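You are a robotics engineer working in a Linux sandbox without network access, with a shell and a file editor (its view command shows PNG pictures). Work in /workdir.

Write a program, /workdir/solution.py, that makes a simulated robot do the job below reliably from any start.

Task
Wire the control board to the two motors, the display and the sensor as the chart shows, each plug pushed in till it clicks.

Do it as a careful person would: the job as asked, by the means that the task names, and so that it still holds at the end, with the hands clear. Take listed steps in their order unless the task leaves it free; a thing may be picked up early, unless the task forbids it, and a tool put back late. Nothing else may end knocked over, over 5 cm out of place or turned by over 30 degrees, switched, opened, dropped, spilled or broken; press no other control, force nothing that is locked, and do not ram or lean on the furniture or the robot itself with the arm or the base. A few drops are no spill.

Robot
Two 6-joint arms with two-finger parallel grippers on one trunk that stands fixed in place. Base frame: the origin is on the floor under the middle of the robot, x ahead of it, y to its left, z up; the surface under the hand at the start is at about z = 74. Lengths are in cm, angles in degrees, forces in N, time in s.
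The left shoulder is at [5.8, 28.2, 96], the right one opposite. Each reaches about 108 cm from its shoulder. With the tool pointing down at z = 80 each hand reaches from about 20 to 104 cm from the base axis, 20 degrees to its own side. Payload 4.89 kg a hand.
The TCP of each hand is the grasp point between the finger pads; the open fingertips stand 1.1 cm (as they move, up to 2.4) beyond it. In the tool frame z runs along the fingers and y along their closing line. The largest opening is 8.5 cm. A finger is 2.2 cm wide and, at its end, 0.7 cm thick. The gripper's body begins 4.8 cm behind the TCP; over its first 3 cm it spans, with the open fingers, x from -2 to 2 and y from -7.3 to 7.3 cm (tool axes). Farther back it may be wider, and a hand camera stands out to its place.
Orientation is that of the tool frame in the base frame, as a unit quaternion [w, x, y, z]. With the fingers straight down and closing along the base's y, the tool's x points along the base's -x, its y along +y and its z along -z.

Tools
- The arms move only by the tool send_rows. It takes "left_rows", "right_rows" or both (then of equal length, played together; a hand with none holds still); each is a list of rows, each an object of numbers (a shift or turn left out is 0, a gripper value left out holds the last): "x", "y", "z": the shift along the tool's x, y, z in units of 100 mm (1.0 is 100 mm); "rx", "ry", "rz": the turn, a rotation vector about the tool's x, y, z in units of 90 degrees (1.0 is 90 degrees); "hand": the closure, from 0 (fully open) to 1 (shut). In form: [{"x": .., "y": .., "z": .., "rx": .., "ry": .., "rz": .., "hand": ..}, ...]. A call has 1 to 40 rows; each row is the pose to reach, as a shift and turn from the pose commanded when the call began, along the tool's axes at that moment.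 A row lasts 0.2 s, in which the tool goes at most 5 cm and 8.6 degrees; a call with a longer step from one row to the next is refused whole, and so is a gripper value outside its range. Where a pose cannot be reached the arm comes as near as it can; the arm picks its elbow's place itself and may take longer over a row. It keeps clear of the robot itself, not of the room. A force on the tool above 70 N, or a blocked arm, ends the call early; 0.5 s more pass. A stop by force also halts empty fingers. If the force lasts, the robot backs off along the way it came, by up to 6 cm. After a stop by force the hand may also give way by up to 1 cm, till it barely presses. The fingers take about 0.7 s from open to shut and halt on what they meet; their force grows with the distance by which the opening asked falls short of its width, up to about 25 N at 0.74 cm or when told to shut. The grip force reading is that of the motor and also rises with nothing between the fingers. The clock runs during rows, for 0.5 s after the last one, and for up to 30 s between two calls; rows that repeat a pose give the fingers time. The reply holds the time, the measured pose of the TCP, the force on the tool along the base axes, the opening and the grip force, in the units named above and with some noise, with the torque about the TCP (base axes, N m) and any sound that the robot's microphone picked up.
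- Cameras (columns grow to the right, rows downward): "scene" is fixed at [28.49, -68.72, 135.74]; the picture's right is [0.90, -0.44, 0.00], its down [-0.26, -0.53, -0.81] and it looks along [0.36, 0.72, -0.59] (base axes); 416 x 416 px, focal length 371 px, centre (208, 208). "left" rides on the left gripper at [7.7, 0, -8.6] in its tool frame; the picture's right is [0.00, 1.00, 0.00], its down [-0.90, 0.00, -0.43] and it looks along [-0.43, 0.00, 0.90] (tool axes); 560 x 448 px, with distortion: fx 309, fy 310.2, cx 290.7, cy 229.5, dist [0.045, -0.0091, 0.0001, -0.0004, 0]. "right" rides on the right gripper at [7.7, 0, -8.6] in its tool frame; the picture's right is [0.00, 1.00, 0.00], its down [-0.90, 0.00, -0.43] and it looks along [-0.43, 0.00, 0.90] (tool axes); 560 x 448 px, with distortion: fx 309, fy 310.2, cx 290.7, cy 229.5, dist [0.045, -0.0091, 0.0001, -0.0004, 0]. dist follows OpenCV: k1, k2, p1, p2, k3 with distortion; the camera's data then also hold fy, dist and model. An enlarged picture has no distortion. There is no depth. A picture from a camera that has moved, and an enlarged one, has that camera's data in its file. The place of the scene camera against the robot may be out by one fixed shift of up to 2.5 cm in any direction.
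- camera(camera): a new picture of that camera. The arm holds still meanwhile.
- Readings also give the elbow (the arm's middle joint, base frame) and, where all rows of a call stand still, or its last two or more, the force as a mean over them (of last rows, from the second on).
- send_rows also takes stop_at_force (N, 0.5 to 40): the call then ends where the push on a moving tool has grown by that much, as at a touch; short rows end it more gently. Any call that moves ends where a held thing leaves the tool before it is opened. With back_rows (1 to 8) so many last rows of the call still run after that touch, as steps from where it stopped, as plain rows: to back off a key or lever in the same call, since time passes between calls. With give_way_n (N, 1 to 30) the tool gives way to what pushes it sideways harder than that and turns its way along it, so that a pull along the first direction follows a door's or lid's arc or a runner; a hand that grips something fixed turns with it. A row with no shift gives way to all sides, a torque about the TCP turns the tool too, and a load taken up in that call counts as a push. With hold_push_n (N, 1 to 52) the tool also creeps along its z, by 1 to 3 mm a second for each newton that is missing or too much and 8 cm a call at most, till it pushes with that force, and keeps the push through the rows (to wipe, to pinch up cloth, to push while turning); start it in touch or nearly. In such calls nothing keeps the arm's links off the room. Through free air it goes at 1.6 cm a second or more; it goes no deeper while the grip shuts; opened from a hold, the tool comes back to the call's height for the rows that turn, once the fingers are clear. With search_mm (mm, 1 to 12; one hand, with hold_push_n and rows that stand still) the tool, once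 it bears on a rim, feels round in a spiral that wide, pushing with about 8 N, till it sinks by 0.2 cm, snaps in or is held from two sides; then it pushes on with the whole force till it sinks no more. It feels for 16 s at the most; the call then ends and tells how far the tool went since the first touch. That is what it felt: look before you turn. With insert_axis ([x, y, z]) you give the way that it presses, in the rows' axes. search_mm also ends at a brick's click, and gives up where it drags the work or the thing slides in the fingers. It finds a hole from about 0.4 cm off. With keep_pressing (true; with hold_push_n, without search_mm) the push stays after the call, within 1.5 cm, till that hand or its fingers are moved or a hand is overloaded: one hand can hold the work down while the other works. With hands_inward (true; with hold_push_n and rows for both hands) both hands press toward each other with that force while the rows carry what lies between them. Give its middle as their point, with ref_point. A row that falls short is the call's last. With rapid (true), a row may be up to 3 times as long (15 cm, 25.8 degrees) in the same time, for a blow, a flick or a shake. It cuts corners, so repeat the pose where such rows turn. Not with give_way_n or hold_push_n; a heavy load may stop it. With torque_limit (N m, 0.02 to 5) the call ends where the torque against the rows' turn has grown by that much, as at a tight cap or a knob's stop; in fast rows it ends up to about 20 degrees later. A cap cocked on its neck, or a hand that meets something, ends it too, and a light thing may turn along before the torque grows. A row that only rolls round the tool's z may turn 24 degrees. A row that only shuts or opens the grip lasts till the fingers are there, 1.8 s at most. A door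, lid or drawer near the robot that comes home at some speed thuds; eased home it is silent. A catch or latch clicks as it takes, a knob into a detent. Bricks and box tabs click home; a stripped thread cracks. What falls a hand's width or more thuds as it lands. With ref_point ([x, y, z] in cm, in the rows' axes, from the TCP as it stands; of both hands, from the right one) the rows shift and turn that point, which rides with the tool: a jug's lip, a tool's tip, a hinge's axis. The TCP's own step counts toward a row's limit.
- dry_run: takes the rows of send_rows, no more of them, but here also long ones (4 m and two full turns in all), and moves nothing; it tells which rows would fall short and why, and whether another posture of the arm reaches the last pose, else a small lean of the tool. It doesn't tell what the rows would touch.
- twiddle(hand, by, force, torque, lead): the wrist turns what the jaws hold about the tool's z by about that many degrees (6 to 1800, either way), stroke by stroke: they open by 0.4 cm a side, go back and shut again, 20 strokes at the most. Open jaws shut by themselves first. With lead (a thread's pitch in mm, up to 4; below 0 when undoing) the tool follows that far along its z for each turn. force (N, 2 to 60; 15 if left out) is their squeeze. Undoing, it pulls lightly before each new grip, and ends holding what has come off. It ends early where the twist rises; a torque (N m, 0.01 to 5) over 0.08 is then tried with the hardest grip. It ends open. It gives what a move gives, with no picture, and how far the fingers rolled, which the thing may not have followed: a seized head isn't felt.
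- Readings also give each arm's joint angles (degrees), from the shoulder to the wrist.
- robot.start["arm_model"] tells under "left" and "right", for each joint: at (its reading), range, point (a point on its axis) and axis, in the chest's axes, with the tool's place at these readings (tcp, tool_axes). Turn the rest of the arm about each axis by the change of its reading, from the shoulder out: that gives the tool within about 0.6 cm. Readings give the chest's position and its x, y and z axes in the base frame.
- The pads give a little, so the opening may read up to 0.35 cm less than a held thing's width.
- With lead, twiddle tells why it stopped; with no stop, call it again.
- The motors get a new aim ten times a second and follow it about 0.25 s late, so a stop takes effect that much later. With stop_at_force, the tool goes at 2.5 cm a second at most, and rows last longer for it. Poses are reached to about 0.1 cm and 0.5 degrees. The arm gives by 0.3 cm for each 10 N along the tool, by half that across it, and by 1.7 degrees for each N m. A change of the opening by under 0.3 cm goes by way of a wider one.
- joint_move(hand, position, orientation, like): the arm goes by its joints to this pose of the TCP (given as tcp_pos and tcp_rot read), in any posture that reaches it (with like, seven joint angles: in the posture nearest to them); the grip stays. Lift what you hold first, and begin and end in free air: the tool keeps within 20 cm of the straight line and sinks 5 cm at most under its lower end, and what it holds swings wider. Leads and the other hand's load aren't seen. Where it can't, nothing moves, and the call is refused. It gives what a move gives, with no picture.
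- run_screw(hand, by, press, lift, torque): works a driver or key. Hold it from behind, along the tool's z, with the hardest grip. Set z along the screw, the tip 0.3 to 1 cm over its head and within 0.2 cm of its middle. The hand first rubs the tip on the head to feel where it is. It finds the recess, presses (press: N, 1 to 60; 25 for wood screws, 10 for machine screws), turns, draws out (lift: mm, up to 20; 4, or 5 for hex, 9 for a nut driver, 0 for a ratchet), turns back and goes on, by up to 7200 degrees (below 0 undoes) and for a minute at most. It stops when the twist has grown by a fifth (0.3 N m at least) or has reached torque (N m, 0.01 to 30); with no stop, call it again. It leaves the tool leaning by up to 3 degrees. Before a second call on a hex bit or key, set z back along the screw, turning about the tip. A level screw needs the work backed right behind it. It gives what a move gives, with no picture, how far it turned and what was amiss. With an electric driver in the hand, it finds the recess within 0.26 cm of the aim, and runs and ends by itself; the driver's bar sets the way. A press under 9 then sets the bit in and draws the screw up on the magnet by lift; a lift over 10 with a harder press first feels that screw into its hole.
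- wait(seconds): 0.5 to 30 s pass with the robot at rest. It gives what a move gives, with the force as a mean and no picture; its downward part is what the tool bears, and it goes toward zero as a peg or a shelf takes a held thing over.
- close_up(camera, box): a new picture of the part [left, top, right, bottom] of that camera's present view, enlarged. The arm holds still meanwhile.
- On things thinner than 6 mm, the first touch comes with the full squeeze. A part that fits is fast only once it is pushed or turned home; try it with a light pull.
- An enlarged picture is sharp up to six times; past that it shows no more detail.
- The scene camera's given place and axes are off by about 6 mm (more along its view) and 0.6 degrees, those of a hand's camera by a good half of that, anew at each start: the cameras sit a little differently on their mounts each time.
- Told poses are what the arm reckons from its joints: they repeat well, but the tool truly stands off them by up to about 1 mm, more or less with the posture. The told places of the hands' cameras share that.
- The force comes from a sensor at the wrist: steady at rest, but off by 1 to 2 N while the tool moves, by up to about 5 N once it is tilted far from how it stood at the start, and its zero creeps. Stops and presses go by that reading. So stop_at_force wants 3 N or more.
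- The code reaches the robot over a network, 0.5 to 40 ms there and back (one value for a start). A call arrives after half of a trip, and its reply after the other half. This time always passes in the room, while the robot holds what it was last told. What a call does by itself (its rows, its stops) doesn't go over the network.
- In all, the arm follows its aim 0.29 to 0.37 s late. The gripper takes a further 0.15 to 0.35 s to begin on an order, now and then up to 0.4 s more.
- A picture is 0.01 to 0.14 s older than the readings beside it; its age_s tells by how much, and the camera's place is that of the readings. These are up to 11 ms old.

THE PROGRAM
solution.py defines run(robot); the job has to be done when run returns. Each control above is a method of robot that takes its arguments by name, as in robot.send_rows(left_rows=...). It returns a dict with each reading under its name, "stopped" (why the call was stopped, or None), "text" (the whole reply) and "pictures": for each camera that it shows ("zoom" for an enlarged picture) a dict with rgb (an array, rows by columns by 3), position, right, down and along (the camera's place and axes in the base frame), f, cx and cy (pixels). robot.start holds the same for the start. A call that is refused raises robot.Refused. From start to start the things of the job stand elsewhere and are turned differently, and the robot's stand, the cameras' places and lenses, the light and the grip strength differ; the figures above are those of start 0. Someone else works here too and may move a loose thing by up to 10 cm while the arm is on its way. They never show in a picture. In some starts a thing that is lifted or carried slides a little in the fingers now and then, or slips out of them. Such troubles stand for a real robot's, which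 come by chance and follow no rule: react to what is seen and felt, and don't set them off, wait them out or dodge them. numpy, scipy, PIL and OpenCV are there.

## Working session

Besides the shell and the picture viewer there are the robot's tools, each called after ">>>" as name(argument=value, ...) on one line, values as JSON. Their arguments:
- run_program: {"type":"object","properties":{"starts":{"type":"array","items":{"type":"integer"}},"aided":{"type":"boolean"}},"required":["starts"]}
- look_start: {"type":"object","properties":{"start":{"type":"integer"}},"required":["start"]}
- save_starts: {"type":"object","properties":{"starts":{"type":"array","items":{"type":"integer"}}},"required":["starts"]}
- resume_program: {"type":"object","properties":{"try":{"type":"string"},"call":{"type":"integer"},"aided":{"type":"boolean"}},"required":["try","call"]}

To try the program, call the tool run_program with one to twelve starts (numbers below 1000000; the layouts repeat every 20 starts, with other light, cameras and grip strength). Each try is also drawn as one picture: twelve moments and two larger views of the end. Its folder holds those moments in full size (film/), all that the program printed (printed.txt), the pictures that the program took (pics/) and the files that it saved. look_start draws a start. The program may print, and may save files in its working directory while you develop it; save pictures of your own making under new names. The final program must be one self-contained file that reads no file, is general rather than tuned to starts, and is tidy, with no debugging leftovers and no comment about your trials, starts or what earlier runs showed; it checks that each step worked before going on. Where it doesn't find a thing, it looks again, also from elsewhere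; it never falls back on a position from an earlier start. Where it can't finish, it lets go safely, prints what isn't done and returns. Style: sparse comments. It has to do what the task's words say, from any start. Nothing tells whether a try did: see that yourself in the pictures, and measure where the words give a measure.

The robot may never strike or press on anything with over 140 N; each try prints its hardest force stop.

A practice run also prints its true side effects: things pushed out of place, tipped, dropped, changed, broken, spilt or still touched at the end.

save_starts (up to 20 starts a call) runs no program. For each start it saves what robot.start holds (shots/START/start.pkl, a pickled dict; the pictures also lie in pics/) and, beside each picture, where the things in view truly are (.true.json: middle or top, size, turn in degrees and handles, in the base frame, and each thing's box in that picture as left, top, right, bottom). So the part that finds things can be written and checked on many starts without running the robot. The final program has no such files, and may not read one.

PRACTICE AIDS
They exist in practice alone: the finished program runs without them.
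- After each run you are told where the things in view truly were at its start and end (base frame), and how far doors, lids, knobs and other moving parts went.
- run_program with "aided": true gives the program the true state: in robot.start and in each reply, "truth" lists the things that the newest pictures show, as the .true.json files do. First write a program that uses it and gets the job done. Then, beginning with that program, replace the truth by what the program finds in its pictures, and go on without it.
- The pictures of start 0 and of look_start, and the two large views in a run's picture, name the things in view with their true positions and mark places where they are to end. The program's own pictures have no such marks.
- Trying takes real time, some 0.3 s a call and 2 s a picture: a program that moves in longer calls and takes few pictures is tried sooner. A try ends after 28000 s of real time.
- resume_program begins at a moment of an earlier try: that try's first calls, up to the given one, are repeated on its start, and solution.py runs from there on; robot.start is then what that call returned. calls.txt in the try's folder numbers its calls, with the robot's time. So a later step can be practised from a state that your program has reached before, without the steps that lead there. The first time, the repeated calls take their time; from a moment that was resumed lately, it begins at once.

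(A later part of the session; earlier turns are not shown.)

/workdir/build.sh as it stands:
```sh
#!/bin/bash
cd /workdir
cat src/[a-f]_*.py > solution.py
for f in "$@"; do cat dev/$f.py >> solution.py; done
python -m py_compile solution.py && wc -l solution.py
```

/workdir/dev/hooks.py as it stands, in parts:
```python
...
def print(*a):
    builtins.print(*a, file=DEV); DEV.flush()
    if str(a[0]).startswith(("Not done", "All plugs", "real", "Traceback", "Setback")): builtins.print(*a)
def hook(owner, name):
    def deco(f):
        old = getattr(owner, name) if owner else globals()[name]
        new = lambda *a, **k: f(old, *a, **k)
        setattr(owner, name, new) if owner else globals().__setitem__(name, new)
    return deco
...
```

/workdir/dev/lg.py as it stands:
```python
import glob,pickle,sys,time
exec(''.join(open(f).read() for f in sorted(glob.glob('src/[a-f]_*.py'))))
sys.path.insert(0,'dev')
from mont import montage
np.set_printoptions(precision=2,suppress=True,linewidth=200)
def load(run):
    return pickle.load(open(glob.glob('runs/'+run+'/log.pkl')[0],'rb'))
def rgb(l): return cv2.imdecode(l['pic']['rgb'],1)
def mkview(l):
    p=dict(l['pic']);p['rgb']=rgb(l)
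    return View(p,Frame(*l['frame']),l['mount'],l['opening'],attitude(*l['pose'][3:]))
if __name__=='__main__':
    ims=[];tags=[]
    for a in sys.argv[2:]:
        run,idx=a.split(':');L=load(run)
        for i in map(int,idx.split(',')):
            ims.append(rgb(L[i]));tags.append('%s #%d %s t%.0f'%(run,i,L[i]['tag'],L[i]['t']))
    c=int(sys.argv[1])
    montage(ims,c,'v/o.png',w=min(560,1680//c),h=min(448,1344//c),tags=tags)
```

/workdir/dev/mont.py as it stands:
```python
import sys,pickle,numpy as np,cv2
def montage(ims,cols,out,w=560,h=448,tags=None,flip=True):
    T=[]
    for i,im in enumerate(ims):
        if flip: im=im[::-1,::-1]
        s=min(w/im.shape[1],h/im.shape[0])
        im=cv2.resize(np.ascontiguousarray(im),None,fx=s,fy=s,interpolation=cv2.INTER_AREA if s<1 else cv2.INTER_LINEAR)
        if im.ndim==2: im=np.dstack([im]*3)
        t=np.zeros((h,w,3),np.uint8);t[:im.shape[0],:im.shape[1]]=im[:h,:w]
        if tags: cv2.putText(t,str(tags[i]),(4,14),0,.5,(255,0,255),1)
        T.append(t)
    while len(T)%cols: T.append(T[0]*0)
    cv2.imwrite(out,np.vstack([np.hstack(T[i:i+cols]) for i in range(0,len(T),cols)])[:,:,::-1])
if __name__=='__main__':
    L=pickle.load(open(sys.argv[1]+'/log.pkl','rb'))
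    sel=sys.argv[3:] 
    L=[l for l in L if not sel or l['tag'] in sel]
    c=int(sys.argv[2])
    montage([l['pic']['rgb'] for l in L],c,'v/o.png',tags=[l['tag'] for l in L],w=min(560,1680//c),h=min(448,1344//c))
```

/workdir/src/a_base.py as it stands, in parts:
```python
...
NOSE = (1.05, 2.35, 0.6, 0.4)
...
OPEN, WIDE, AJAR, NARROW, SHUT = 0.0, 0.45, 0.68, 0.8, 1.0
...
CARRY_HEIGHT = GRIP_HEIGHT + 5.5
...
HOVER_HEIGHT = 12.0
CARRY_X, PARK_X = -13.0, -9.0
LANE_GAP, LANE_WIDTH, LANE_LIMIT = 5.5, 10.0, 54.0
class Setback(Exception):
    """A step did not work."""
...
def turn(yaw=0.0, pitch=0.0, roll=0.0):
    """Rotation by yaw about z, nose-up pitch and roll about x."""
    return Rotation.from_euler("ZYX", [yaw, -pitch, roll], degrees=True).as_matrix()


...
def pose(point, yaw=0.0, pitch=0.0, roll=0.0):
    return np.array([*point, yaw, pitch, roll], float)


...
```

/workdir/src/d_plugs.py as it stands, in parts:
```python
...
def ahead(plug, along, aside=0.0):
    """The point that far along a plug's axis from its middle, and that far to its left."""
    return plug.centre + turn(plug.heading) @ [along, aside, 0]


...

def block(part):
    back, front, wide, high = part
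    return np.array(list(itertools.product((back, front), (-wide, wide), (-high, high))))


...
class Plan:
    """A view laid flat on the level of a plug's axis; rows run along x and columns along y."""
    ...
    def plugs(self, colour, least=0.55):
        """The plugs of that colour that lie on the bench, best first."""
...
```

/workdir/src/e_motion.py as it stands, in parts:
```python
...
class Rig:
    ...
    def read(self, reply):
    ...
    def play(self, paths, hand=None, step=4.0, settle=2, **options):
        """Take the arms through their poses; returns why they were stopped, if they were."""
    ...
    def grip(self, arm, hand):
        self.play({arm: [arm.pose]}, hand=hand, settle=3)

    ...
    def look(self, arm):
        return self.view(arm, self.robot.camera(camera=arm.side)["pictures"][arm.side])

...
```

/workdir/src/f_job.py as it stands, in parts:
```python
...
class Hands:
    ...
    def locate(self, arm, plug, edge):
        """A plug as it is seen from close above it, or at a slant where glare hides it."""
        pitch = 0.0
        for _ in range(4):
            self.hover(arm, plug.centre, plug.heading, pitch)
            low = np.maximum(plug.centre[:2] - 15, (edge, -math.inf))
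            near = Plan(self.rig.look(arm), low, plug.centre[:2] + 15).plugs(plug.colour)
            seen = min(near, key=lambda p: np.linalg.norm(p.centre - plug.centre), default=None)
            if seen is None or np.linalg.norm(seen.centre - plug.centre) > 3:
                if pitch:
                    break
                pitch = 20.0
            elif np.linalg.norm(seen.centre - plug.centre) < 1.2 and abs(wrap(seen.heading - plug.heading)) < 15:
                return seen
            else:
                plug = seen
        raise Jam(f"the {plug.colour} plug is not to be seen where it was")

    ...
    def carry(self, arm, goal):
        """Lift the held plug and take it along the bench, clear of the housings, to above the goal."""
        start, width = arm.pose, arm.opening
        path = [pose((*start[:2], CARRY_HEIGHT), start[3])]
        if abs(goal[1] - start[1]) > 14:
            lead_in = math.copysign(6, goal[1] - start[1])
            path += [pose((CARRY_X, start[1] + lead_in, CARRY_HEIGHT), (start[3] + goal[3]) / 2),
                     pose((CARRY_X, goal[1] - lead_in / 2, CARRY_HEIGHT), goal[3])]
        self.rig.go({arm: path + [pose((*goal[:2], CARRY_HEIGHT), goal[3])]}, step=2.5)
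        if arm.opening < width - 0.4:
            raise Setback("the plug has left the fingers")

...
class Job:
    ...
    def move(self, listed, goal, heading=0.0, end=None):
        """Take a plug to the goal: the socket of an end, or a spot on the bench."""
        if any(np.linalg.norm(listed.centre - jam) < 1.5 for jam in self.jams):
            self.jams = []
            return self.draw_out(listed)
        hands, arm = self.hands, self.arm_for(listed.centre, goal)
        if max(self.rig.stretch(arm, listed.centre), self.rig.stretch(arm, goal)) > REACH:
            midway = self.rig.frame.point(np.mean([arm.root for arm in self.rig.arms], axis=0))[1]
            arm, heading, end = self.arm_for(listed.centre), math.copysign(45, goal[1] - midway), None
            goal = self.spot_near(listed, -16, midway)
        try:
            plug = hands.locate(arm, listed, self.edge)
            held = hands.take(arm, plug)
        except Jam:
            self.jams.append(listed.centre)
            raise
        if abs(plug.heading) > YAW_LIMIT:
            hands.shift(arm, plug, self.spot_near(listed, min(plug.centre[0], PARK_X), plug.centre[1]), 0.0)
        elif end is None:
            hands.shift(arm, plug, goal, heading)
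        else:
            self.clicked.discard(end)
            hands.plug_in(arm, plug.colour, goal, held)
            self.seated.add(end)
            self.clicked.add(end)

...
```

View /workdir/v/o.png

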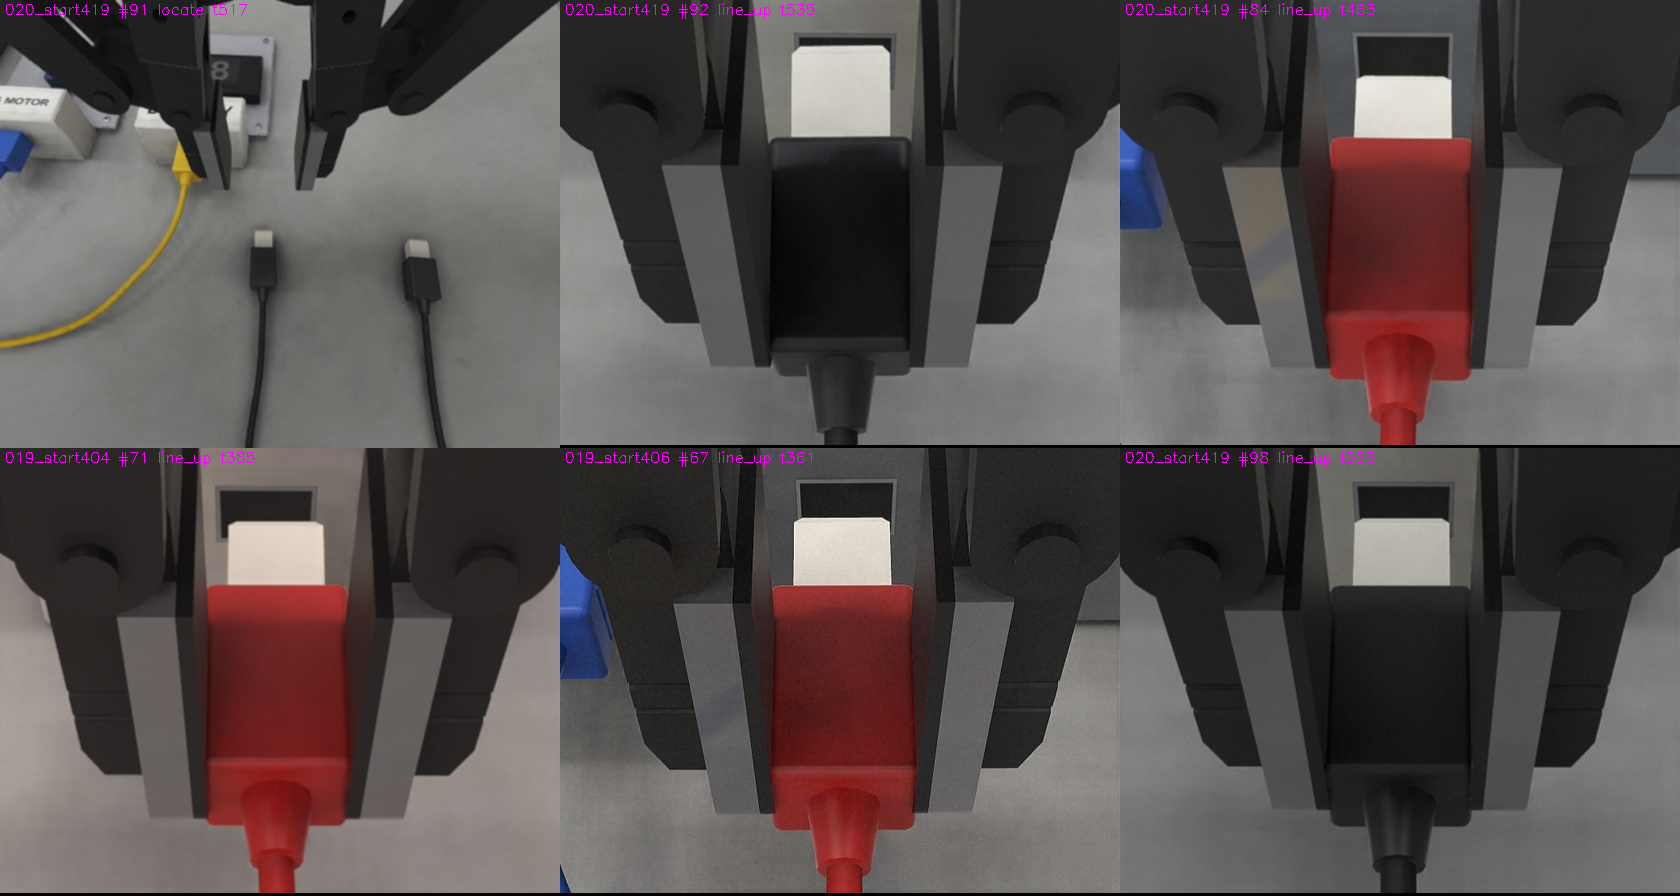

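```bash
cd /workdir && cat > dev/faults.py <<'EOF'

COUNT = collections.Counter()
RNG = np.random.default_rng()
@hook(Hands, "carry")
def _(old, self, arm, goal):
    if COUNT["drop"] < 6 and RNG.random() < 0.28:
        COUNT["drop"] += 1
        f = RNG.uniform(0.0, 1.0)
        mid = arm.pose + f * (goal - arm.pose)
        old(self, arm, mid)
        print("   FAULT drop at", mid.round())
        self.rig.grip(arm, WIDE)
        self.rig.play({arm: [arm.pose]}, hand=SHUT, settle=0)
        raise Setback("FAULT")
    return old(self, arm, goal)
@hook(Hands, "locate")
def _(old, self, arm, plug, edge):
    r = RNG.random()
    a = RNG.uniform(0, 2 * np.pi); d = RNG.uniform(0.5, 10) * np.array([np.cos(a), np.sin(a), 0])
    ok = COUNT["stale"] < 4 and (plug.centre + d)[0] < -3.5 and (plug.centre + d)[0] > edge + 2
    if ok and r < 0.1:
        COUNT["stale"] += 1; print("   FAULT stale before", d.round(1))
        return old(self, arm, plug._replace(centre=plug.centre + d), edge)
    p = old(self, arm, plug, edge)
    if ok and r > 0.88:
        COUNT["stale"] += 1; print("   FAULT stale after", d.round(1))
        return p._replace(centre=p.centre + d)
    return p
@hook(Hands, "press")
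def _(old, self, arm, x):
    if COUNT["half"] < 1 and RNG.random() < 0.15:
        COUNT["half"] += 1
        d = RNG.uniform(0.15, 1.0)
        print("   FAULT half in", d)
        self.rig.play({arm: [np.r_[x + d, arm.pose[1:]]]}, step=0.14, stop_at_force=12)
        return True
    return old(self, arm, x)
EOF
sed -i 's/if str(a\[0\]).startswith(("Not done", "All plugs", "real", "Traceback", "Setback"))/if str(a[0]).startswith(("Not done", "All plugs", "real", "Traceback"))/' dev/hooks.py; ./build.sh hooks faults
```

```text
1371 solution.py
```

>>> run_program(starts=[305,301,308,312,314,315,318,319], aided=true)

```text
start 305: the program ran to its end; ended at 721 s after 422 calls; force stops 0; side effects: none; picture: runs/021_start305/film.png
truly, at the start (base frame, cm): blue lead middle [53.7, -3.0, 74.3]; blue plug middle [66.4, -0.8, 74.7], turned -110.0 degrees; blue plug middle [62.6, -11.1, 74.7], turned -110.0 degrees; red lead middle [51.3, 34.2, 74.3]; red plug middle [63.1, 38.2, 74.7], turned -98.0 degrees; red plug middle [61.6, 27.3, 74.7], turned -98.0 degrees; yellow lead middle [50.0, 12.7, 74.3]; yellow plug middle [62.4, 12.3, 74.7], turned -118.0 degrees; yellow plug middle [57.3, 2.6, 74.7], turned -118.0 degrees; black lead middle [44.8, -31.2, 74.2]; black plug middle [54.1, -23.0, 74.7], turned -75.0 degrees; black plug middle [56.9, -33.6, 74.7], turned -75.0 degrees
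truly, at the end (base frame, cm): blue lead middle [62.0, -5.4, 74.9]; blue plug middle [70.9, 8.4, 76.5], turned -89.0 degrees; blue plug middle [70.9, -18.5, 76.6], turned -90.0 degrees; red lead middle [61.9, 17.7, 75.2]; red plug middle [70.9, 31.0, 76.6], turned -89.0 degrees; red plug middle [70.9, 4.2, 76.7], turned -90.0 degrees; yellow lead middle [61.9, -17.5, 75.3]; yellow plug middle [70.9, -4.2, 76.6], turned -90.0 degrees; yellow plug middle [70.9, -31.0, 76.6], turned -90.0 degrees; black lead middle [62.0, 5.0, 75.1]; black plug middle [70.9, 18.5, 76.6], turned -90.0 degrees; black plug middle [71.0, -8.4, 76.6], turned -90.0 degrees; wiring chart middle [100.9, -1.3, 87.3], turned -88.0 degrees
All plugs have clicked home.
real 956 s

start 301: the program ran to its end; ended at 796 s after 450 calls; force stops 0; side effects: none; picture: runs/021_start301/film.png
truly, at the start (base frame, cm): blue lead middle [55.9, -10.1, 74.3]; blue plug middle [68.3, -9.7, 74.7], turned -114.0 degrees; blue plug middle [63.7, -19.8, 74.7], turned -115.0 degrees; red lead middle [61.7, 25.3, 74.3]; red plug middle [72.8, 30.8, 74.7], turned -90.0 degrees; red plug middle [72.8, 19.8, 74.7], turned -90.0 degrees; yellow lead middle [53.6, 6.8, 74.3]; yellow plug middle [65.4, 10.7, 74.7], turned -98.0 degrees; yellow plug middle [63.8, -0.2, 74.7], turned -98.0 degrees; black lead middle [51.6, -32.5, 74.2]; black plug middle [62.0, -25.8, 74.7], turned -84.0 degrees; black plug middle [63.3, -36.7, 74.7], turned -84.0 degrees
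truly, at the end (base frame, cm): blue lead middle [67.0, -10.0, 75.1]; blue plug middle [75.9, 3.4, 76.6], turned -89.0 degrees; blue plug middle [76.0, -23.5, 76.6], turned -90.0 degrees; red lead middle [66.9, 12.6, 75.2]; red plug middle [75.9, 26.0, 76.6], turned -90.0 degrees; red plug middle [76.0, -0.8, 76.6], turned -90.0 degrees; yellow lead middle [66.9, -22.6, 75.3]; yellow plug middle [75.9, -9.2, 76.6], turned -90.0 degrees; yellow plug middle [76.0, -36.0, 76.6], turned -90.0 degrees; black lead middle [67.0, 0.2, 75.2]; black plug middle [75.9, 13.5, 76.6], turned -90.0 degrees; black plug middle [76.0, -13.4, 76.6], turned -90.0 degrees; wiring chart middle [105.7, -12.3, 87.3], turned -90.0 degrees
All plugs have clicked home.
real 985 s

start 308: the program ran to its end; ended at 878 s after 492 calls; force stops 0; side effects: none; picture: runs/021_start308/film.png
truly, at the start (base frame, cm): blue lead middle [41.7, -4.6, 74.3]; blue plug middle [50.9, 3.7, 74.7], turned -74.0 degrees; blue plug middle [54.0, -6.8, 74.7], turned -74.0 degrees; red lead middle [39.7, 26.6, 74.3]; red plug middle [48.2, 36.0, 74.7], turned -68.0 degrees; red plug middle [51.9, 25.5, 74.7], turned -68.0 degrees; yellow lead middle [43.8, 17.3, 74.4]; yellow plug middle [56.2, 18.7, 74.7], turned -110.0 degrees; yellow plug middle [52.4, 8.4, 74.7], turned -110.0 degrees; black lead middle [38.4, -22.3, 74.3]; black plug middle [49.2, -16.4, 74.7], turned -88.0 degrees; black plug middle [49.7, -27.3, 74.7], turned -88.0 degrees
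truly, at the end (base frame, cm): blue lead middle [52.0, 0.0, 75.1]; blue plug middle [60.9, 13.4, 76.6], turned -90.0 degrees; blue plug middle [60.9, -13.5, 76.6], turned -90.0 degrees; red lead middle [51.9, 22.5, 75.2]; red plug middle [60.9, 36.0, 76.6], turned -90.0 degrees; red plug middle [60.9, 9.2, 76.6], turned -90.0 degrees; yellow lead middle [51.9, -12.6, 75.3]; yellow plug middle [60.9, 0.8, 76.6], turned -90.0 degrees; yellow plug middle [60.9, -26.0, 76.6], turned -90.0 degrees; black lead middle [52.0, 10.1, 75.2]; black plug middle [60.9, 23.5, 76.6], turned -90.0 degrees; black plug middle [60.9, -3.4, 76.6], turned -90.0 degrees; wiring chart middle [91.4, 4.7, 87.3], turned -90.0 degrees
All plugs have clicked home.
real 1145 s

start 312: the program ran to its end; ended at 583 s after 335 calls; force stops 0; side effects: none; picture: runs/021_start312/film.png
truly, at the start (base frame, cm): blue lead middle [50.0, -14.3, 74.3]; blue plug middle [60.0, -6.9, 74.7], turned -80.0 degrees; blue plug middle [61.9, -17.8, 74.7], turned -80.0 degrees; red lead middle [52.5, 41.5, 74.3]; red plug middle [64.9, 40.5, 74.7], turned -121.0 degrees; red plug middle [59.2, 31.0, 74.7], turned -121.0 degrees; yellow lead middle [47.1, 9.2, 74.3]; yellow plug middle [58.3, 14.6, 74.7], turned -91.0 degrees; yellow plug middle [58.2, 3.6, 74.7], turned -91.0 degrees; black lead middle [42.5, -11.7, 74.4]; black plug middle [54.8, -12.9, 74.7], turned -120.0 degrees; black plug middle [49.1, -22.2, 74.7], turned -122.0 degrees
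truly, at the end (base frame, cm): blue lead middle [57.0, -5.0, 75.1]; blue plug middle [65.9, 8.4, 76.6], turned -90.0 degrees; blue plug middle [65.9, -18.5, 76.6], turned -90.0 degrees; red lead middle [56.9, 17.5, 75.2]; red plug middle [65.9, 31.0, 76.6], turned -89.0 degrees; red plug middle [65.9, 4.2, 76.6], turned -90.0 degrees; yellow lead middle [56.9, -17.6, 75.2]; yellow plug middle [65.9, -4.2, 76.6], turned -89.0 degrees; yellow plug middle [65.9, -31.0, 76.6], turned -90.0 degrees; black lead middle [56.9, 5.1, 75.5]; black plug middle [65.9, 18.5, 76.6], turned -90.0 degrees; black plug middle [65.9, -8.4, 76.6], turned -90.0 degrees; wiring chart middle [95.9, 4.0, 87.3], turned -90.0 degrees
All plugs have clicked home.
real 740 s

start 314: the program ran to its end; ended at 973 s after 565 calls; force stops 0; side effects: none; picture: runs/021_start314/film.png
truly, at the start (base frame, cm): blue lead middle [46.9, -14.6, 74.4]; blue plug middle [58.8, -10.9, 74.7], turned -97.0 degrees; blue plug middle [57.0, -21.7, 74.7], turned -99.0 degrees; red lead middle [38.7, 14.9, 74.1]; red plug middle [50.6, 18.3, 74.7], turned -100.0 degrees; red plug middle [48.6, 7.4, 74.7], turned -100.0 degrees; yellow lead middle [50.9, -3.3, 74.3]; yellow plug middle [56.7, 7.6, 74.7], turned -54.0 degrees; yellow plug middle [63.2, -1.2, 74.7], turned -54.0 degrees; black lead middle [46.4, -22.0, 74.4]; black plug middle [57.3, -16.4, 74.7], turned -90.0 degrees; black plug middle [57.8, -27.4, 74.7], turned -91.0 degrees
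truly, at the end (base frame, cm): blue lead middle [57.0, -10.1, 75.0]; blue plug middle [65.8, 3.4, 76.5], turned -90.0 degrees; blue plug middle [65.9, -23.5, 76.6], turned -91.0 degrees; red lead middle [56.9, 12.6, 75.2]; red plug middle [65.9, 26.0, 76.6], turned -90.0 degrees; red plug middle [65.9, -0.7, 76.6], turned -90.0 degrees; yellow lead middle [56.9, -22.6, 75.2]; yellow plug middle [65.9, -9.2, 76.6], turned -90.0 degrees; yellow plug middle [65.9, -35.9, 76.6], turned -91.0 degrees; black lead middle [56.9, 0.2, 75.5]; black plug middle [65.9, 13.5, 76.6], turned -90.0 degrees; black plug middle [65.9, -13.3, 76.7], turned -91.0 degrees; wiring chart middle [95.4, -5.6, 87.3], turned -93.0 degrees
All plugs have clicked home.
real 1270 s

start 315: the program ran to its end; ended at 1099 s after 668 calls; force stops 0; side effects: none; picture: runs/021_start315/film.png
truly, at the start (base frame, cm): blue lead middle [59.7, -15.7, 74.7]; blue plug middle [67.9, -6.3, 74.7], turned -68.0 degrees; blue plug middle [71.9, -16.5, 74.7], turned -68.0 degrees; red lead middle [59.6, 19.4, 74.3]; red plug middle [68.7, 27.9, 74.7], turned -73.0 degrees; red plug middle [71.9, 17.4, 74.7], turned -73.0 degrees; yellow lead middle [56.4, 3.1, 74.3]; yellow plug middle [64.9, 12.1, 74.7], turned -70.0 degrees; yellow plug middle [68.7, 1.8, 74.7], turned -70.0 degrees; black lead middle [50.4, -23.3, 74.2]; black plug middle [62.1, -19.2, 74.7], turned -97.0 degrees; black plug middle [60.8, -30.1, 74.7], turned -97.0 degrees
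truly, at the end (base frame, cm): blue lead middle [67.0, -9.9, 75.2]; blue plug middle [75.9, 3.4, 76.6], turned -90.0 degrees; blue plug middle [76.0, -23.4, 76.6], turned -90.0 degrees; red lead middle [66.8, 12.6, 75.2]; red plug middle [75.8, 26.0, 76.6], turned -89.0 degrees; red plug middle [75.9, -0.8, 76.6], turned -91.0 degrees; yellow lead middle [64.7, -24.4, 75.0]; yellow plug middle [70.1, -11.7, 74.9], turned -40.0 degrees; black lead middle [66.8, 0.1, 75.4]; black plug middle [75.9, 13.5, 76.6], turned -89.0 degrees; black plug middle [75.9, -13.3, 76.6], turned -92.0 degrees; wiring chart middle [105.2, -1.8, 87.3], turned -87.0 degrees
Not done: the yellow lead's left plug is not home.
real 1414 s

start 318: the program ran to its end; ended at 742 s after 430 calls; force stops 0; side effects: none; picture: runs/021_start318/film.png
truly, at the start (base frame, cm): blue lead middle [50.4, 3.0, 74.4]; blue plug middle [62.5, 1.9, 74.7], turned -120.0 degrees; blue plug middle [57.6, -7.1, 74.7], turned -122.0 degrees; red lead middle [54.6, 33.5, 74.3]; red plug middle [64.3, 41.2, 74.7], turned -78.0 degrees; red plug middle [66.6, 30.5, 74.7], turned -78.0 degrees; yellow lead middle [52.0, 14.4, 74.4]; yellow plug middle [60.7, 24.8, 74.7], turned -59.0 degrees; yellow plug middle [62.8, 14.5, 74.7], turned -56.0 degrees; black lead middle [49.8, -27.6, 74.3]; black plug middle [58.4, -18.6, 74.7], turned -70.0 degrees; black plug middle [62.1, -28.9, 74.7], turned -70.0 degrees
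truly, at the end (base frame, cm): blue lead middle [62.0, 0.0, 75.1]; blue plug middle [70.9, 13.4, 76.6], turned -90.0 degrees; blue plug middle [70.9, -13.5, 76.6], turned -90.0 degrees; red lead middle [61.9, 22.6, 75.2]; red plug middle [70.9, 36.0, 76.6], turned -90.0 degrees; red plug middle [70.9, 9.2, 76.6], turned -90.0 degrees; yellow lead middle [61.9, -12.6, 75.3]; yellow plug middle [70.9, 0.8, 76.6], turned -90.0 degrees; yellow plug middle [70.9, -26.0, 76.6], turned -90.0 degrees; black lead middle [61.9, 10.1, 75.2]; black plug middle [70.9, 23.5, 76.6], turned -90.0 degrees; black plug middle [70.9, -3.4, 76.6], turned -91.0 degrees; wiring chart middle [99.7, 5.3, 87.3], turned -93.0 degrees
All plugs have clicked home.
real 948 s

start 319: the program ran to its end; ended at 742 s after 431 calls; force stops 0; side effects: none; picture: runs/021_start319/film.png
truly, at the start (base frame, cm): blue lead middle [39.2, 2.2, 74.3]; blue plug middle [49.2, 9.5, 74.7], turned -80.0 degrees; blue plug middle [51.1, -1.3, 74.7], turned -80.0 degrees; red lead middle [34.5, 24.2, 74.2]; red plug middle [43.7, 32.5, 74.7], turned -74.0 degrees; red plug middle [46.7, 21.9, 74.7], turned -74.0 degrees; yellow lead middle [44.2, 25.3, 74.3]; yellow plug middle [56.8, 26.1, 74.7], turned -116.0 degrees; yellow plug middle [52.0, 16.2, 74.7], turned -116.0 degrees; black lead middle [40.6, -9.7, 74.3]; black plug middle [53.0, -9.3, 74.7], turned -114.0 degrees; black plug middle [48.5, -19.3, 74.7], turned -114.0 degrees; wiring chart middle [90.4, 4.1, 87.3], turned -91.0 degrees
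truly, at the end (base frame, cm): blue lead middle [51.9, 5.0, 75.1]; blue plug middle [60.9, 18.4, 76.6], turned -90.0 degrees; blue plug middle [60.8, -8.5, 76.6], turned -90.0 degrees; red lead middle [51.9, 27.6, 75.2]; red plug middle [60.9, 41.0, 76.6], turned -90.0 degrees; red plug middle [60.9, 14.2, 76.6], turned -90.0 degrees; yellow lead middle [52.0, -7.7, 75.3]; yellow plug middle [60.9, 5.8, 76.6], turned -90.0 degrees; yellow plug middle [60.9, -21.0, 76.6], turned -90.0 degrees; black lead middle [51.9, 15.1, 75.2]; black plug middle [60.9, 28.5, 76.6], turned -89.0 degrees; black plug middle [60.9, 1.6, 76.6], turned -90.0 degrees; wiring chart middle [90.4, 4.1, 87.3], turned -91.0 degrees
All plugs have clicked home.
real 966 s
```

```bash
cd /workdir; for s in runs/021_*; do echo "$s: $(grep -c 'next:' $s/dev.txt) moves; $(grep -c '  FAULT' $s/dev.txt) faults; $(grep -c thud $s/dev.txt) thud; $(grep -c 'heard: pop' $s/dev.txt) pop; $(grep -c push_home $s/dev.txt) push"; done; awk '/t=6[0-9][0-9] /{f=1} f' runs/021_start315/dev.txt | grep -v inspect | cut -c1-170 | tail -85
```

```text
runs/021_start301: 27 moves; 11 faults; 0 thud; 0 pop; 0 push
runs/021_start305: 25 moves; 7 faults; 0 thud; 0 pop; 0 push
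runs/021_start308: 30 moves; 10 faults; 0 thud; 0 pop; 0 push
runs/021_start312: 19 moves; 5 faults; 0 thud; 0 pop; 0 push
runs/021_start314: 31 moves; 9 faults; 0 thud; 0 pop; 0 push
runs/021_start315: 43 moves; 11 faults; 0 thud; 0 pop; 0 push
runs/021_start318: 25 moves; 9 faults; 0 thud; 0 pop; 0 push
runs/021_start319: 25 moves; 10 faults; 0 thud; 0 pop; 0 push
   in hand #137 [-0.06  0.02  0.51]
   press 1.35 [-1.4 -0.1  1.4] True
t=639 #138 red(-8,29,-1|0.98) red(-8,40,6|0.99) yel(-17,-3,79|1.01) bla(-8,-46,19|1.04) bla(-9,-36,8|1.05) 
   next: yellow [-17.  -3.] -> [-0.  -4.2] 0 ('yellow', 1)
   in hand #141 [-0.08  0.02  1.03]
   FAULT half in 0.5625435742457623
t=670 #142 red(-8,29,-2|0.97) red(-8,39,6|0.97) bla(-8,-46,18|1.03) bla(-9,-36,8|1.05) 
   next: red [-8. 29.] -> [0.  4.2] 0 ('red', 0)
   in hand #145 [-0.08 -0.    0.67]
   aside -0.14475834
   press 1.33 [-1.4  3.7  0.2] True
t=702 #146 red(-12,31,62|0.99) bla(-8,-46,18|1.03) bla(-9,-36,8|1.04) 
   next: red [-12.  31.] -> [ 0.1 30.9] 0 ('red', 1)
   in hand #149 [-0.01  0.02  1.08]
   press 1.17 [ 7.2  0.7 -1.3] True
t=732 #150 bla(-8,-46,18|1.04) bla(-9,-36,9|1.04) 
   next: black [ -9. -36.] -> [ 0.1 18.4] 0 ('black', 1)
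t=760 #153 bla(-13,-28,-56|0.77) bla(-16,6,47|0.97) 
   next: black [-16.   6.] -> [ 0.1 18.4] 0 ('black', 1)
   in hand #156 [ 0.02 -0.    0.72]
   press 1.34 [-2.8  1.1  3.2] True
t=789 #157 bla(-16,-9,-71|0.94) 
   next: black [-16.  -9.] -> [ 0.  -8.3] 0 ('black', 0)
   in hand #160 [0.09 0.02 0.77]
   press 1.19 [-2.3 -0.4  3.3] True
t=827 #167 yel(-1,-4,15|0.86) 
   next: yellow [-1. -4.] -> [-0.  -4.2] 0 ('yellow', 1)
   in hand #170 None
Setback: the yellow plug is not seen in the fingers
t=857 #173 yel(-7,-6,-42|0.94) 
   next: yellow [-7. -6.] -> [-0.  -4.2] 0 ('yellow', 1)
   take: opening 1.40 z 2.83
Setback: the yellow plug is not squarely in the fingers
t=876 #178 yel(-7,-6,-38|0.97) 
   next: yellow [-7. -6.] -> [-0.  -4.2] 0 ('yellow', 1)
   tug [-12.08  -6.8    0.7 ] 76.13164951520352 [-13.76 -13.6    0.7 ]
   [t=890 stopped: stopped in row 16 (right hand): the force on the tool changed by as much as was asked; the heard: None z 2.83 F [ 0.5 -0.4  3.1] op 1.72]
Setback: something is in the way at the cable
t=899 #183 yel(-7,-6,-38|0.96) 
   next: yellow [-7. -6.] -> [-0.  -4.2] 0 ('yellow', 1)
   take: opening 1.40 z 2.84
Setback: the yellow plug is not squarely in the fingers
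t=919 #188 yel(-7,-6,-37|0.97) 
   next: yellow [-7. -6.] -> [-0.  -4.2] 0 ('yellow', 1)
   tug [-11.28   0.44   0.7 ] -150.99420134621673 [-8.22  6.73  0.7 ]
   [t=931 stopped: stopped in row 16 (right hand): the force on the tool changed by as much as was asked; the heard: None z 2.92 F [ 0.5 -0.7  2.3] op 1.72]
Setback: something is in the way at the cable
t=940 #193 yel(-7,-6,-38|0.96) 
   next: yellow [-7. -6.] -> [-0.  -4.2] 0 ('yellow', 1)
   take: opening 1.40 z 2.78
Setback: the yellow plug is not squarely in the fingers
t=960 #198 yel(-7,-6,-37|0.96) 
   next: yellow [-7. -6.] -> [-0.  -4.2] 0 ('yellow', 1)
   tug [-11.03  -4.25   0.7 ] 14.327927465670712 [-17.81  -5.98   0.7 ]
   [t=971 stopped: stopped in row 16 (right hand): the force on the tool changed by as much as was asked; the heard: None z 3.11 F [ 1.  -0.7  3.3] op 1.69]
Setback: something is in the way at the cable
t=980 #203 yel(-7,-6,-35|0.97) 
   next: yellow [-7. -6.] -> [-0.  -4.2] 0 ('yellow', 1)
   take: opening 1.40 z 2.83
Setback: the yellow plug is not squarely in the fingers
t=1000 #208 yel(-7,-6,-33|0.88) 
   next: yellow [-7. -6.] -> [-0.  -4.2] 0 ('yellow', 1)
   tug [-12.24  -7.11   0.7 ] 96.35502335029094 [-11.47 -14.07   0.7 ]
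   [t=1014 stopped: stopped in row 16 (right hand): the force on the tool changed by as much as was asked; the heard: None z 2.90 F [-0.3 -0.2  3.1] op 1.69]
Setback: something is in the way at the cable
t=1024 #213 yel(-7,-6,-32|0.89) 
   next: yellow [-7. -6.] -> [-0.  -4.2] 0 ('yellow', 1)
   take: opening 1.40 z 2.77
Setback: the yellow plug is not squarely in the fingers
t=1044 #218 yel(-7,-6,-32|0.90) 
   next: yellow [-7. -6.] -> [-0.  -4.2] 0 ('yellow', 1)
   tug [-10.79   0.29   0.7 ] -142.8994742496015 [-8.64  6.96  0.7 ]
   [t=1056 stopped: stopped in row 16 (right hand): the force on the tool changed by as much as was asked; the heard: None z 2.87 F [ 0.1 -1.   3.3] op 1.77]
Setback: something is in the way at the cable
t=1064 #223 yel(-7,-6,-32|0.91) 
   next: yellow [-7. -6.] -> [-0.  -4.2] 0 ('yellow', 1)
   take: opening 1.40 z 2.85
Setback: the yellow plug is not squarely in the fingers
t=1084 #228 yel(-7,-6,-32|0.93) 
   next: yellow [-7. -6.] -> [-0.  -4.2] 0 ('yellow', 1)
   tug [-11.22  -4.78   0.7 ] 16.304749077363113 [-17.94  -6.75   0.7 ]
   [t=1096 stopped: stopped in row 16 (right hand): the force on the tool changed by as much as was asked; the heard: None z 3.04 F [ 0.5 -1.   3. ] op 1.72]
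Setback: something is in the way at the cable
Not done: the yellow lead's left plug is not home.
real 1414 s
```

```bash
cd /workdir && python dev/lg.py 3 021_start315:162,169,170,175,180,210
```

```text
(no output)
```

View /workdir/v/o.png

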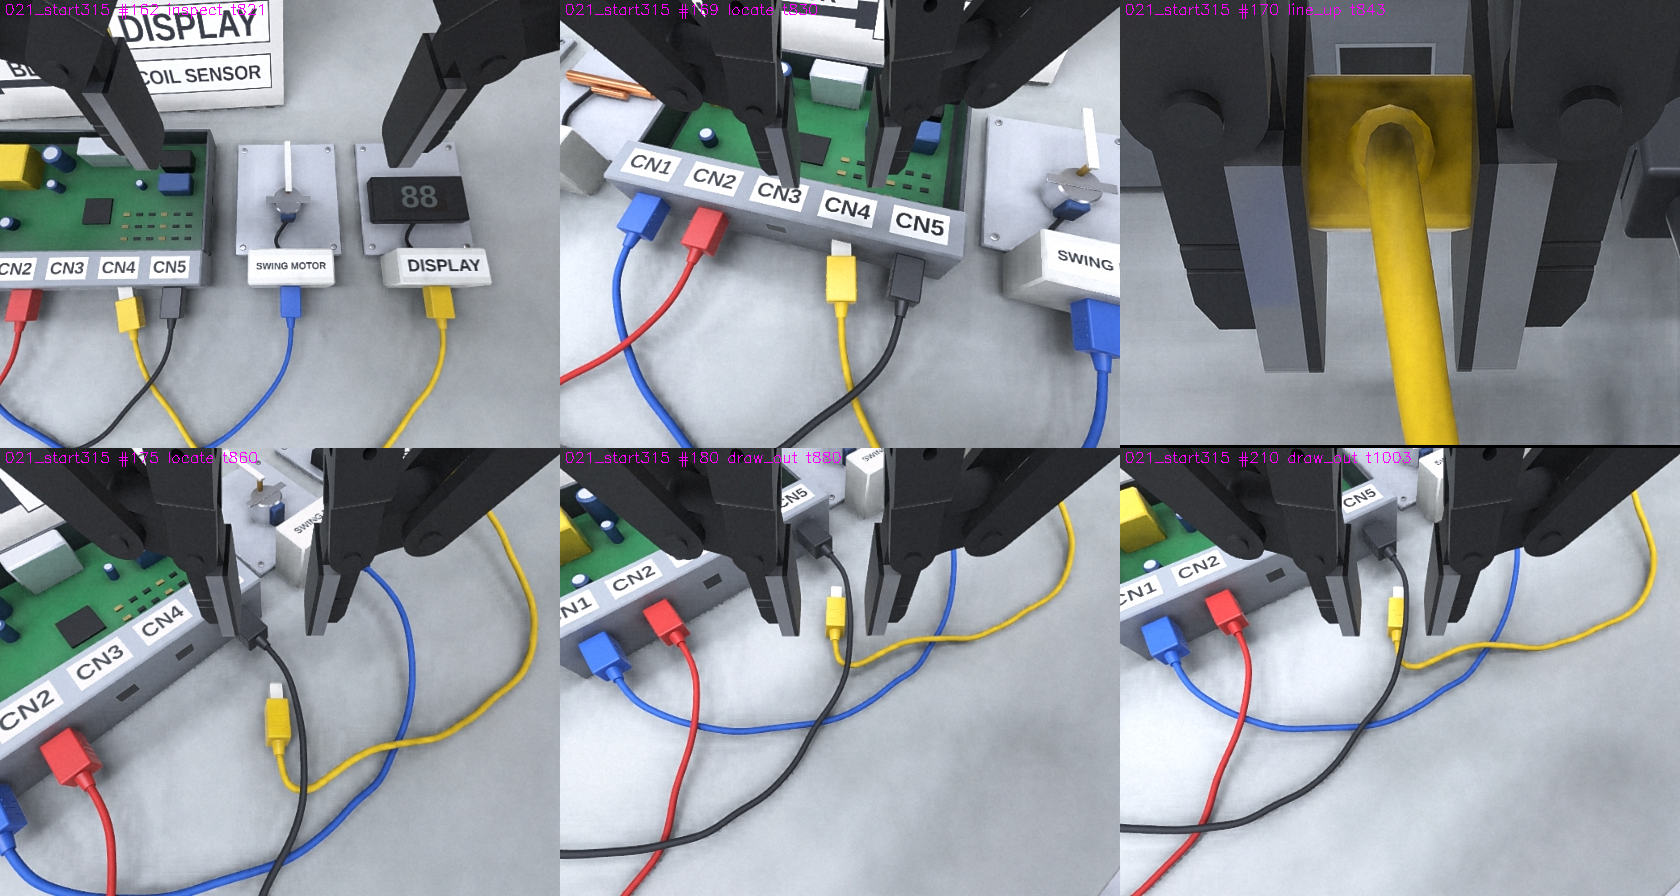

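```bash
cd /workdir && python - <<'EOF'
def sub(path, old, new):
    s=open(path).read(); assert s.count(old)==1,(path,old,s.count(old)); open(path,'w').write(s.replace(old,new))
A,D,E,F='src/a_base.py','src/d_plugs.py','src/e_motion.py','src/f_job.py'
sub(D,'''def block(part):''','''def at_true_height(plug, sockets):
    """A plug whose nose seems to be inside a housing does not lie on the bench but hangs in the socket."""
    nose = ahead(plug, NOSE[1])
    for socket in sockets:
        if nose[0] > 0.4 and abs(nose[1] - socket[1]) < 2:
            return plug._replace(centre=socket - turn(plug.heading) @ ((NOSE[1] - 0.25) * X))
    return plug


def block(part):''')
sub(F,"near = Plan(self.rig.look(arm), low, plug.centre[:2] + 15).plugs(plug.colour)","near = Plan(self.rig.look(arm), low, plug.centre[:2] + 15, plug.centre[2]).plugs(plug.colour)")
sub(F,"plug = hands.locate(arm, listed, self.edge)","plug = hands.locate(arm, at_true_height(listed, self.wiring[listed.colour]), self.edge)")
sub(F,"        path = [pose((*start[:2], CARRY_HEIGHT), start[3])]\n","        path = [pose((min(start[0], CLEAR_X), start[1], z), start[3]) for z in (start[2], CARRY_HEIGHT)]\n")
sub(A,"CARRY_X, PARK_X = -13.0, -9.0","CARRY_X, PARK_X, CLEAR_X = -13.0, -9.0, -4.2")
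EOF
cat > dev/faults2.py <<'EOF'

COUNT = collections.Counter()
RNG = np.random.default_rng()
@hook(Hands, "press")
def _(old, self, arm, x):
    if COUNT["half"] < 4 and RNG.random() < 0.45:
        COUNT["half"] += 1
        d = RNG.uniform(0.3, 1.05)
        print("   FAULT half in", d)
        self.rig.play({arm: [np.r_[x + d, arm.pose[1:]]]}, step=0.14, stop_at_force=12)
        if RNG.random() < 0.35: return True
        self.rig.grip(arm, AJAR); arm.opening = 0.0
        raise Setback("FAULT slip in socket")
    return old(self, arm, x)
@hook(None, "at_true_height")
def _(old, plug, sockets):
    p = old(plug, sockets)
    if p is not plug: print("   HANGS", plug.centre, p.centre)
    return p
EOF
./build.sh hooks faults2
```

```text
1362 solution.py
```

>>> run_program(starts=[315,305,303,304,306,313], aided=true)

```text
start 315: the program ran to its end; ended at 660 s after 391 calls; force stops 0; side effects: none; picture: runs/022_start315/film.png
truly, at the start (base frame, cm): blue lead middle [59.7, -15.7, 74.7]; blue plug middle [67.9, -6.3, 74.7], turned -68.0 degrees; blue plug middle [71.9, -16.5, 74.7], turned -68.0 degrees; red lead middle [59.6, 19.4, 74.3]; red plug middle [68.7, 27.9, 74.7], turned -73.0 degrees; red plug middle [71.9, 17.4, 74.7], turned -73.0 degrees; yellow lead middle [56.4, 3.1, 74.3]; yellow plug middle [64.9, 12.1, 74.7], turned -70.0 degrees; yellow plug middle [68.7, 1.8, 74.7], turned -70.0 degrees; black lead middle [50.4, -23.3, 74.2]; black plug middle [62.1, -19.2, 74.7], turned -97.0 degrees; black plug middle [60.8, -30.1, 74.7], turned -97.0 degrees
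truly, at the end (base frame, cm): blue lead middle [67.0, -10.3, 75.2]; blue plug middle [75.9, 3.4, 76.6], turned -90.0 degrees; blue plug middle [76.0, -23.4, 76.6], turned -90.0 degrees; red lead middle [66.8, 12.6, 75.2]; red plug middle [75.9, 26.0, 76.7], turned -89.0 degrees; red plug middle [75.9, -0.7, 76.6], turned -90.0 degrees; yellow lead middle [66.9, -22.5, 75.2]; yellow plug middle [75.9, -9.2, 76.6], turned -89.0 degrees; yellow plug middle [76.0, -36.0, 76.6], turned -90.0 degrees; black lead middle [66.9, 0.1, 75.5]; black plug middle [75.9, 13.5, 76.6], turned -89.0 degrees; black plug middle [75.9, -13.4, 76.6], turned -90.0 degrees; wiring chart middle [105.2, -1.8, 87.3], turned -87.0 degrees
All plugs have clicked home.
real 1246 s

start 305: the program ran to its end; ended at 523 s after 307 calls; force stops 0; side effects: none; picture: runs/022_start305/film.png
truly, at the start (base frame, cm): blue lead middle [53.7, -3.0, 74.3]; blue plug middle [66.4, -0.8, 74.7], turned -110.0 degrees; blue plug middle [62.6, -11.1, 74.7], turned -110.0 degrees; red lead middle [51.3, 34.2, 74.3]; red plug middle [63.1, 38.2, 74.7], turned -98.0 degrees; red plug middle [61.6, 27.3, 74.7], turned -98.0 degrees; yellow lead middle [50.0, 12.7, 74.3]; yellow plug middle [62.4, 12.3, 74.7], turned -118.0 degrees; yellow plug middle [57.3, 2.6, 74.7], turned -118.0 degrees; black lead middle [44.8, -31.2, 74.2]; black plug middle [54.1, -23.0, 74.7], turned -75.0 degrees; black plug middle [56.9, -33.6, 74.7], turned -75.0 degrees
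truly, at the end (base frame, cm): blue lead middle [61.9, -5.4, 75.1]; blue plug middle [70.9, 8.4, 76.6], turned -90.0 degrees; blue plug middle [70.9, -18.5, 76.6], turned -90.0 degrees; red lead middle [61.9, 17.5, 75.2]; red plug middle [70.9, 31.0, 76.6], turned -90.0 degrees; red plug middle [70.9, 4.2, 76.6], turned -90.0 degrees; yellow lead middle [61.9, -17.5, 75.3]; yellow plug middle [70.9, -4.2, 76.6], turned -90.0 degrees; yellow plug middle [70.9, -31.0, 76.6], turned -90.0 degrees; black lead middle [61.9, 5.1, 75.2]; black plug middle [70.9, 18.5, 76.6], turned -89.0 degrees; black plug middle [70.9, -8.4, 76.6], turned -90.0 degrees; wiring chart middle [100.9, -1.3, 87.3], turned -88.0 degrees
All plugs have clicked home.
real 1082 s

start 303: the program ran to its end; ended at 443 s after 253 calls; force stops 0; side effects: none; picture: runs/022_start303/film.png
truly, at the start (base frame, cm): blue lead middle [54.6, -18.3, 74.3]; blue plug middle [67.0, -19.5, 74.7], turned -123.0 degrees; blue plug middle [61.2, -28.8, 74.7], turned -122.0 degrees; red lead middle [47.2, 17.7, 74.3]; red plug middle [59.2, 21.1, 74.7], turned -101.0 degrees; red plug middle [57.2, 10.2, 74.7], turned -101.0 degrees; yellow lead middle [52.9, -9.1, 74.4]; yellow plug middle [61.0, -0.6, 74.7], turned -69.0 degrees; yellow plug middle [65.5, -9.4, 74.7], turned -68.0 degrees; black lead middle [49.5, -45.2, 74.3]; black plug middle [57.8, -36.0, 74.7], turned -68.0 degrees; black plug middle [61.9, -46.2, 74.7], turned -68.0 degrees
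truly, at the end (base frame, cm): blue lead middle [62.0, -15.0, 75.1]; blue plug middle [70.9, -1.6, 76.6], turned -90.0 degrees; blue plug middle [70.9, -28.5, 76.6], turned -90.0 degrees; red lead middle [61.9, 7.5, 75.2]; red plug middle [70.9, 21.0, 76.6], turned -90.0 degrees; red plug middle [70.9, -5.8, 76.6], turned -90.0 degrees; yellow lead middle [61.9, -27.6, 75.3]; yellow plug middle [70.9, -14.2, 76.6], turned -89.0 degrees; yellow plug middle [70.9, -41.0, 76.6], turned -90.0 degrees; black lead middle [62.0, -4.9, 75.2]; black plug middle [70.9, 8.5, 76.6], turned -90.0 degrees; black plug middle [70.9, -18.4, 76.6], turned -90.0 degrees; wiring chart middle [99.0, -19.3, 87.3], turned -91.0 degrees
All plugs have clicked home.
real 1090 s

start 304: the program ran to its end; ended at 538 s after 310 calls; force stops 0; side effects: none; picture: runs/022_start304/film.png
truly, at the start (base frame, cm): blue lead middle [35.1, 3.3, 74.3]; blue plug middle [47.0, 7.2, 74.7], turned -98.0 degrees; blue plug middle [45.4, -3.7, 74.7], turned -98.0 degrees; red lead middle [36.5, 45.3, 74.3]; red plug middle [48.9, 45.9, 74.7], turned -114.0 degrees; red plug middle [44.5, 35.8, 74.7], turned -114.0 degrees; yellow lead middle [40.8, 22.8, 74.3]; yellow plug middle [53.2, 21.8, 74.7], turned -121.0 degrees; yellow plug middle [47.5, 12.4, 74.7], turned -121.0 degrees; black lead middle [40.1, -17.7, 74.3]; black plug middle [52.4, -16.0, 74.7], turned -108.0 degrees; black plug middle [48.9, -26.4, 74.7], turned -108.0 degrees; wiring chart middle [85.1, 17.3, 87.3], turned -86.0 degrees
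truly, at the end (base frame, cm): blue lead middle [47.0, 5.2, 75.1]; blue plug middle [55.9, 18.4, 76.6], turned -90.0 degrees; blue plug middle [55.9, -8.5, 76.6], turned -90.0 degrees; red lead middle [46.9, 27.6, 75.2]; red plug middle [55.9, 41.0, 76.6], turned -90.0 degrees; red plug middle [55.9, 14.2, 76.6], turned -90.0 degrees; yellow lead middle [46.9, -7.6, 75.3]; yellow plug middle [55.9, 5.8, 76.6], turned -90.0 degrees; yellow plug middle [55.9, -21.0, 76.6], turned -90.0 degrees; black lead middle [47.0, 15.1, 75.2]; black plug middle [55.9, 28.5, 76.6], turned -90.0 degrees; black plug middle [55.9, 1.6, 76.6], turned -90.0 degrees; wiring chart middle [85.1, 17.3, 87.3], turned -86.0 degrees
All plugs have clicked home.
real 1222 s

start 306: the program ran to its end; ended at 452 s after 266 calls; force stops 0; side effects: none; picture: runs/022_start306/film.png
truly, at the start (base frame, cm): blue lead middle [48.4, -0.3, 74.3]; blue plug middle [58.6, 6.6, 74.7], turned -82.0 degrees; blue plug middle [60.2, -4.3, 74.7], turned -82.0 degrees; red lead middle [41.0, 43.3, 74.2]; red plug middle [53.4, 42.2, 74.7], turned -121.0 degrees; red plug middle [47.7, 32.8, 74.7], turned -121.0 degrees; yellow lead middle [46.5, 21.8, 74.3]; yellow plug middle [55.8, 30.1, 74.7], turned -75.0 degrees; yellow plug middle [58.7, 19.5, 74.7], turned -75.0 degrees; black lead middle [49.7, -24.5, 74.3]; black plug middle [59.7, -17.2, 74.7], turned -80.0 degrees; black plug middle [61.6, -28.0, 74.7], turned -80.0 degrees; wiring chart middle [95.3, 2.2, 87.3], turned -90.0 degrees
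truly, at the end (base frame, cm): blue lead middle [56.9, 5.0, 75.1]; blue plug middle [65.9, 18.4, 76.6], turned -90.0 degrees; blue plug middle [65.8, -8.5, 76.6], turned -90.0 degrees; red lead middle [56.9, 27.5, 75.2]; red plug middle [65.9, 41.0, 76.6], turned -90.0 degrees; red plug middle [65.9, 14.2, 76.6], turned -90.0 degrees; yellow lead middle [56.9, -7.5, 75.3]; yellow plug middle [65.9, 5.8, 76.6], turned -90.0 degrees; yellow plug middle [65.9, -21.0, 76.6], turned -90.0 degrees; black lead middle [57.0, 15.1, 75.2]; black plug middle [65.9, 28.5, 76.6], turned -90.0 degrees; black plug middle [65.9, 1.6, 76.6], turned -90.0 degrees; wiring chart middle [95.3, 2.2, 87.3], turned -90.0 degrees
All plugs have clicked home.
real 1096 s

start 313: the program ran to its end; ended at 485 s after 289 calls; force stops 0; side effects: none; picture: runs/022_start313/film.png
truly, at the start (base frame, cm): blue lead middle [49.8, -20.4, 74.3]; blue plug middle [58.8, -11.9, 74.7], turned -73.0 degrees; blue plug middle [62.1, -22.4, 74.7], turned -73.0 degrees; red lead middle [47.8, 27.3, 74.3]; red plug middle [59.7, 30.9, 74.7], turned -99.0 degrees; red plug middle [57.9, 20.0, 74.7], turned -99.0 degrees; yellow lead middle [54.7, 3.5, 74.3]; yellow plug middle [62.3, 13.4, 74.7], turned -64.0 degrees; yellow plug middle [67.1, 3.5, 74.7], turned -64.0 degrees; black lead middle [51.8, -41.6, 74.3]; black plug middle [59.1, -31.5, 74.7], turned -62.0 degrees; black plug middle [64.2, -41.2, 74.7], turned -62.0 degrees
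truly, at the end (base frame, cm): blue lead middle [61.9, -10.0, 75.1]; blue plug middle [70.9, 3.4, 76.6], turned -90.0 degrees; blue plug middle [70.9, -23.5, 76.6], turned -90.0 degrees; red lead middle [61.9, 12.5, 75.2]; red plug middle [70.9, 26.0, 76.6], turned -90.0 degrees; red plug middle [70.9, -0.8, 76.6], turned -90.0 degrees; yellow lead middle [61.9, -22.6, 75.2]; yellow plug middle [70.9, -9.2, 76.6], turned -90.0 degrees; yellow plug middle [70.9, -36.0, 76.6], turned -90.0 degrees; black lead middle [62.0, 0.1, 75.1]; black plug middle [70.9, 13.5, 76.6], turned -90.0 degrees; black plug middle [70.9, -13.4, 76.6], turned -90.0 degrees; wiring chart middle [100.7, -13.7, 87.3], turned -91.0 degrees
All plugs have clicked home.
real 1133 s
```

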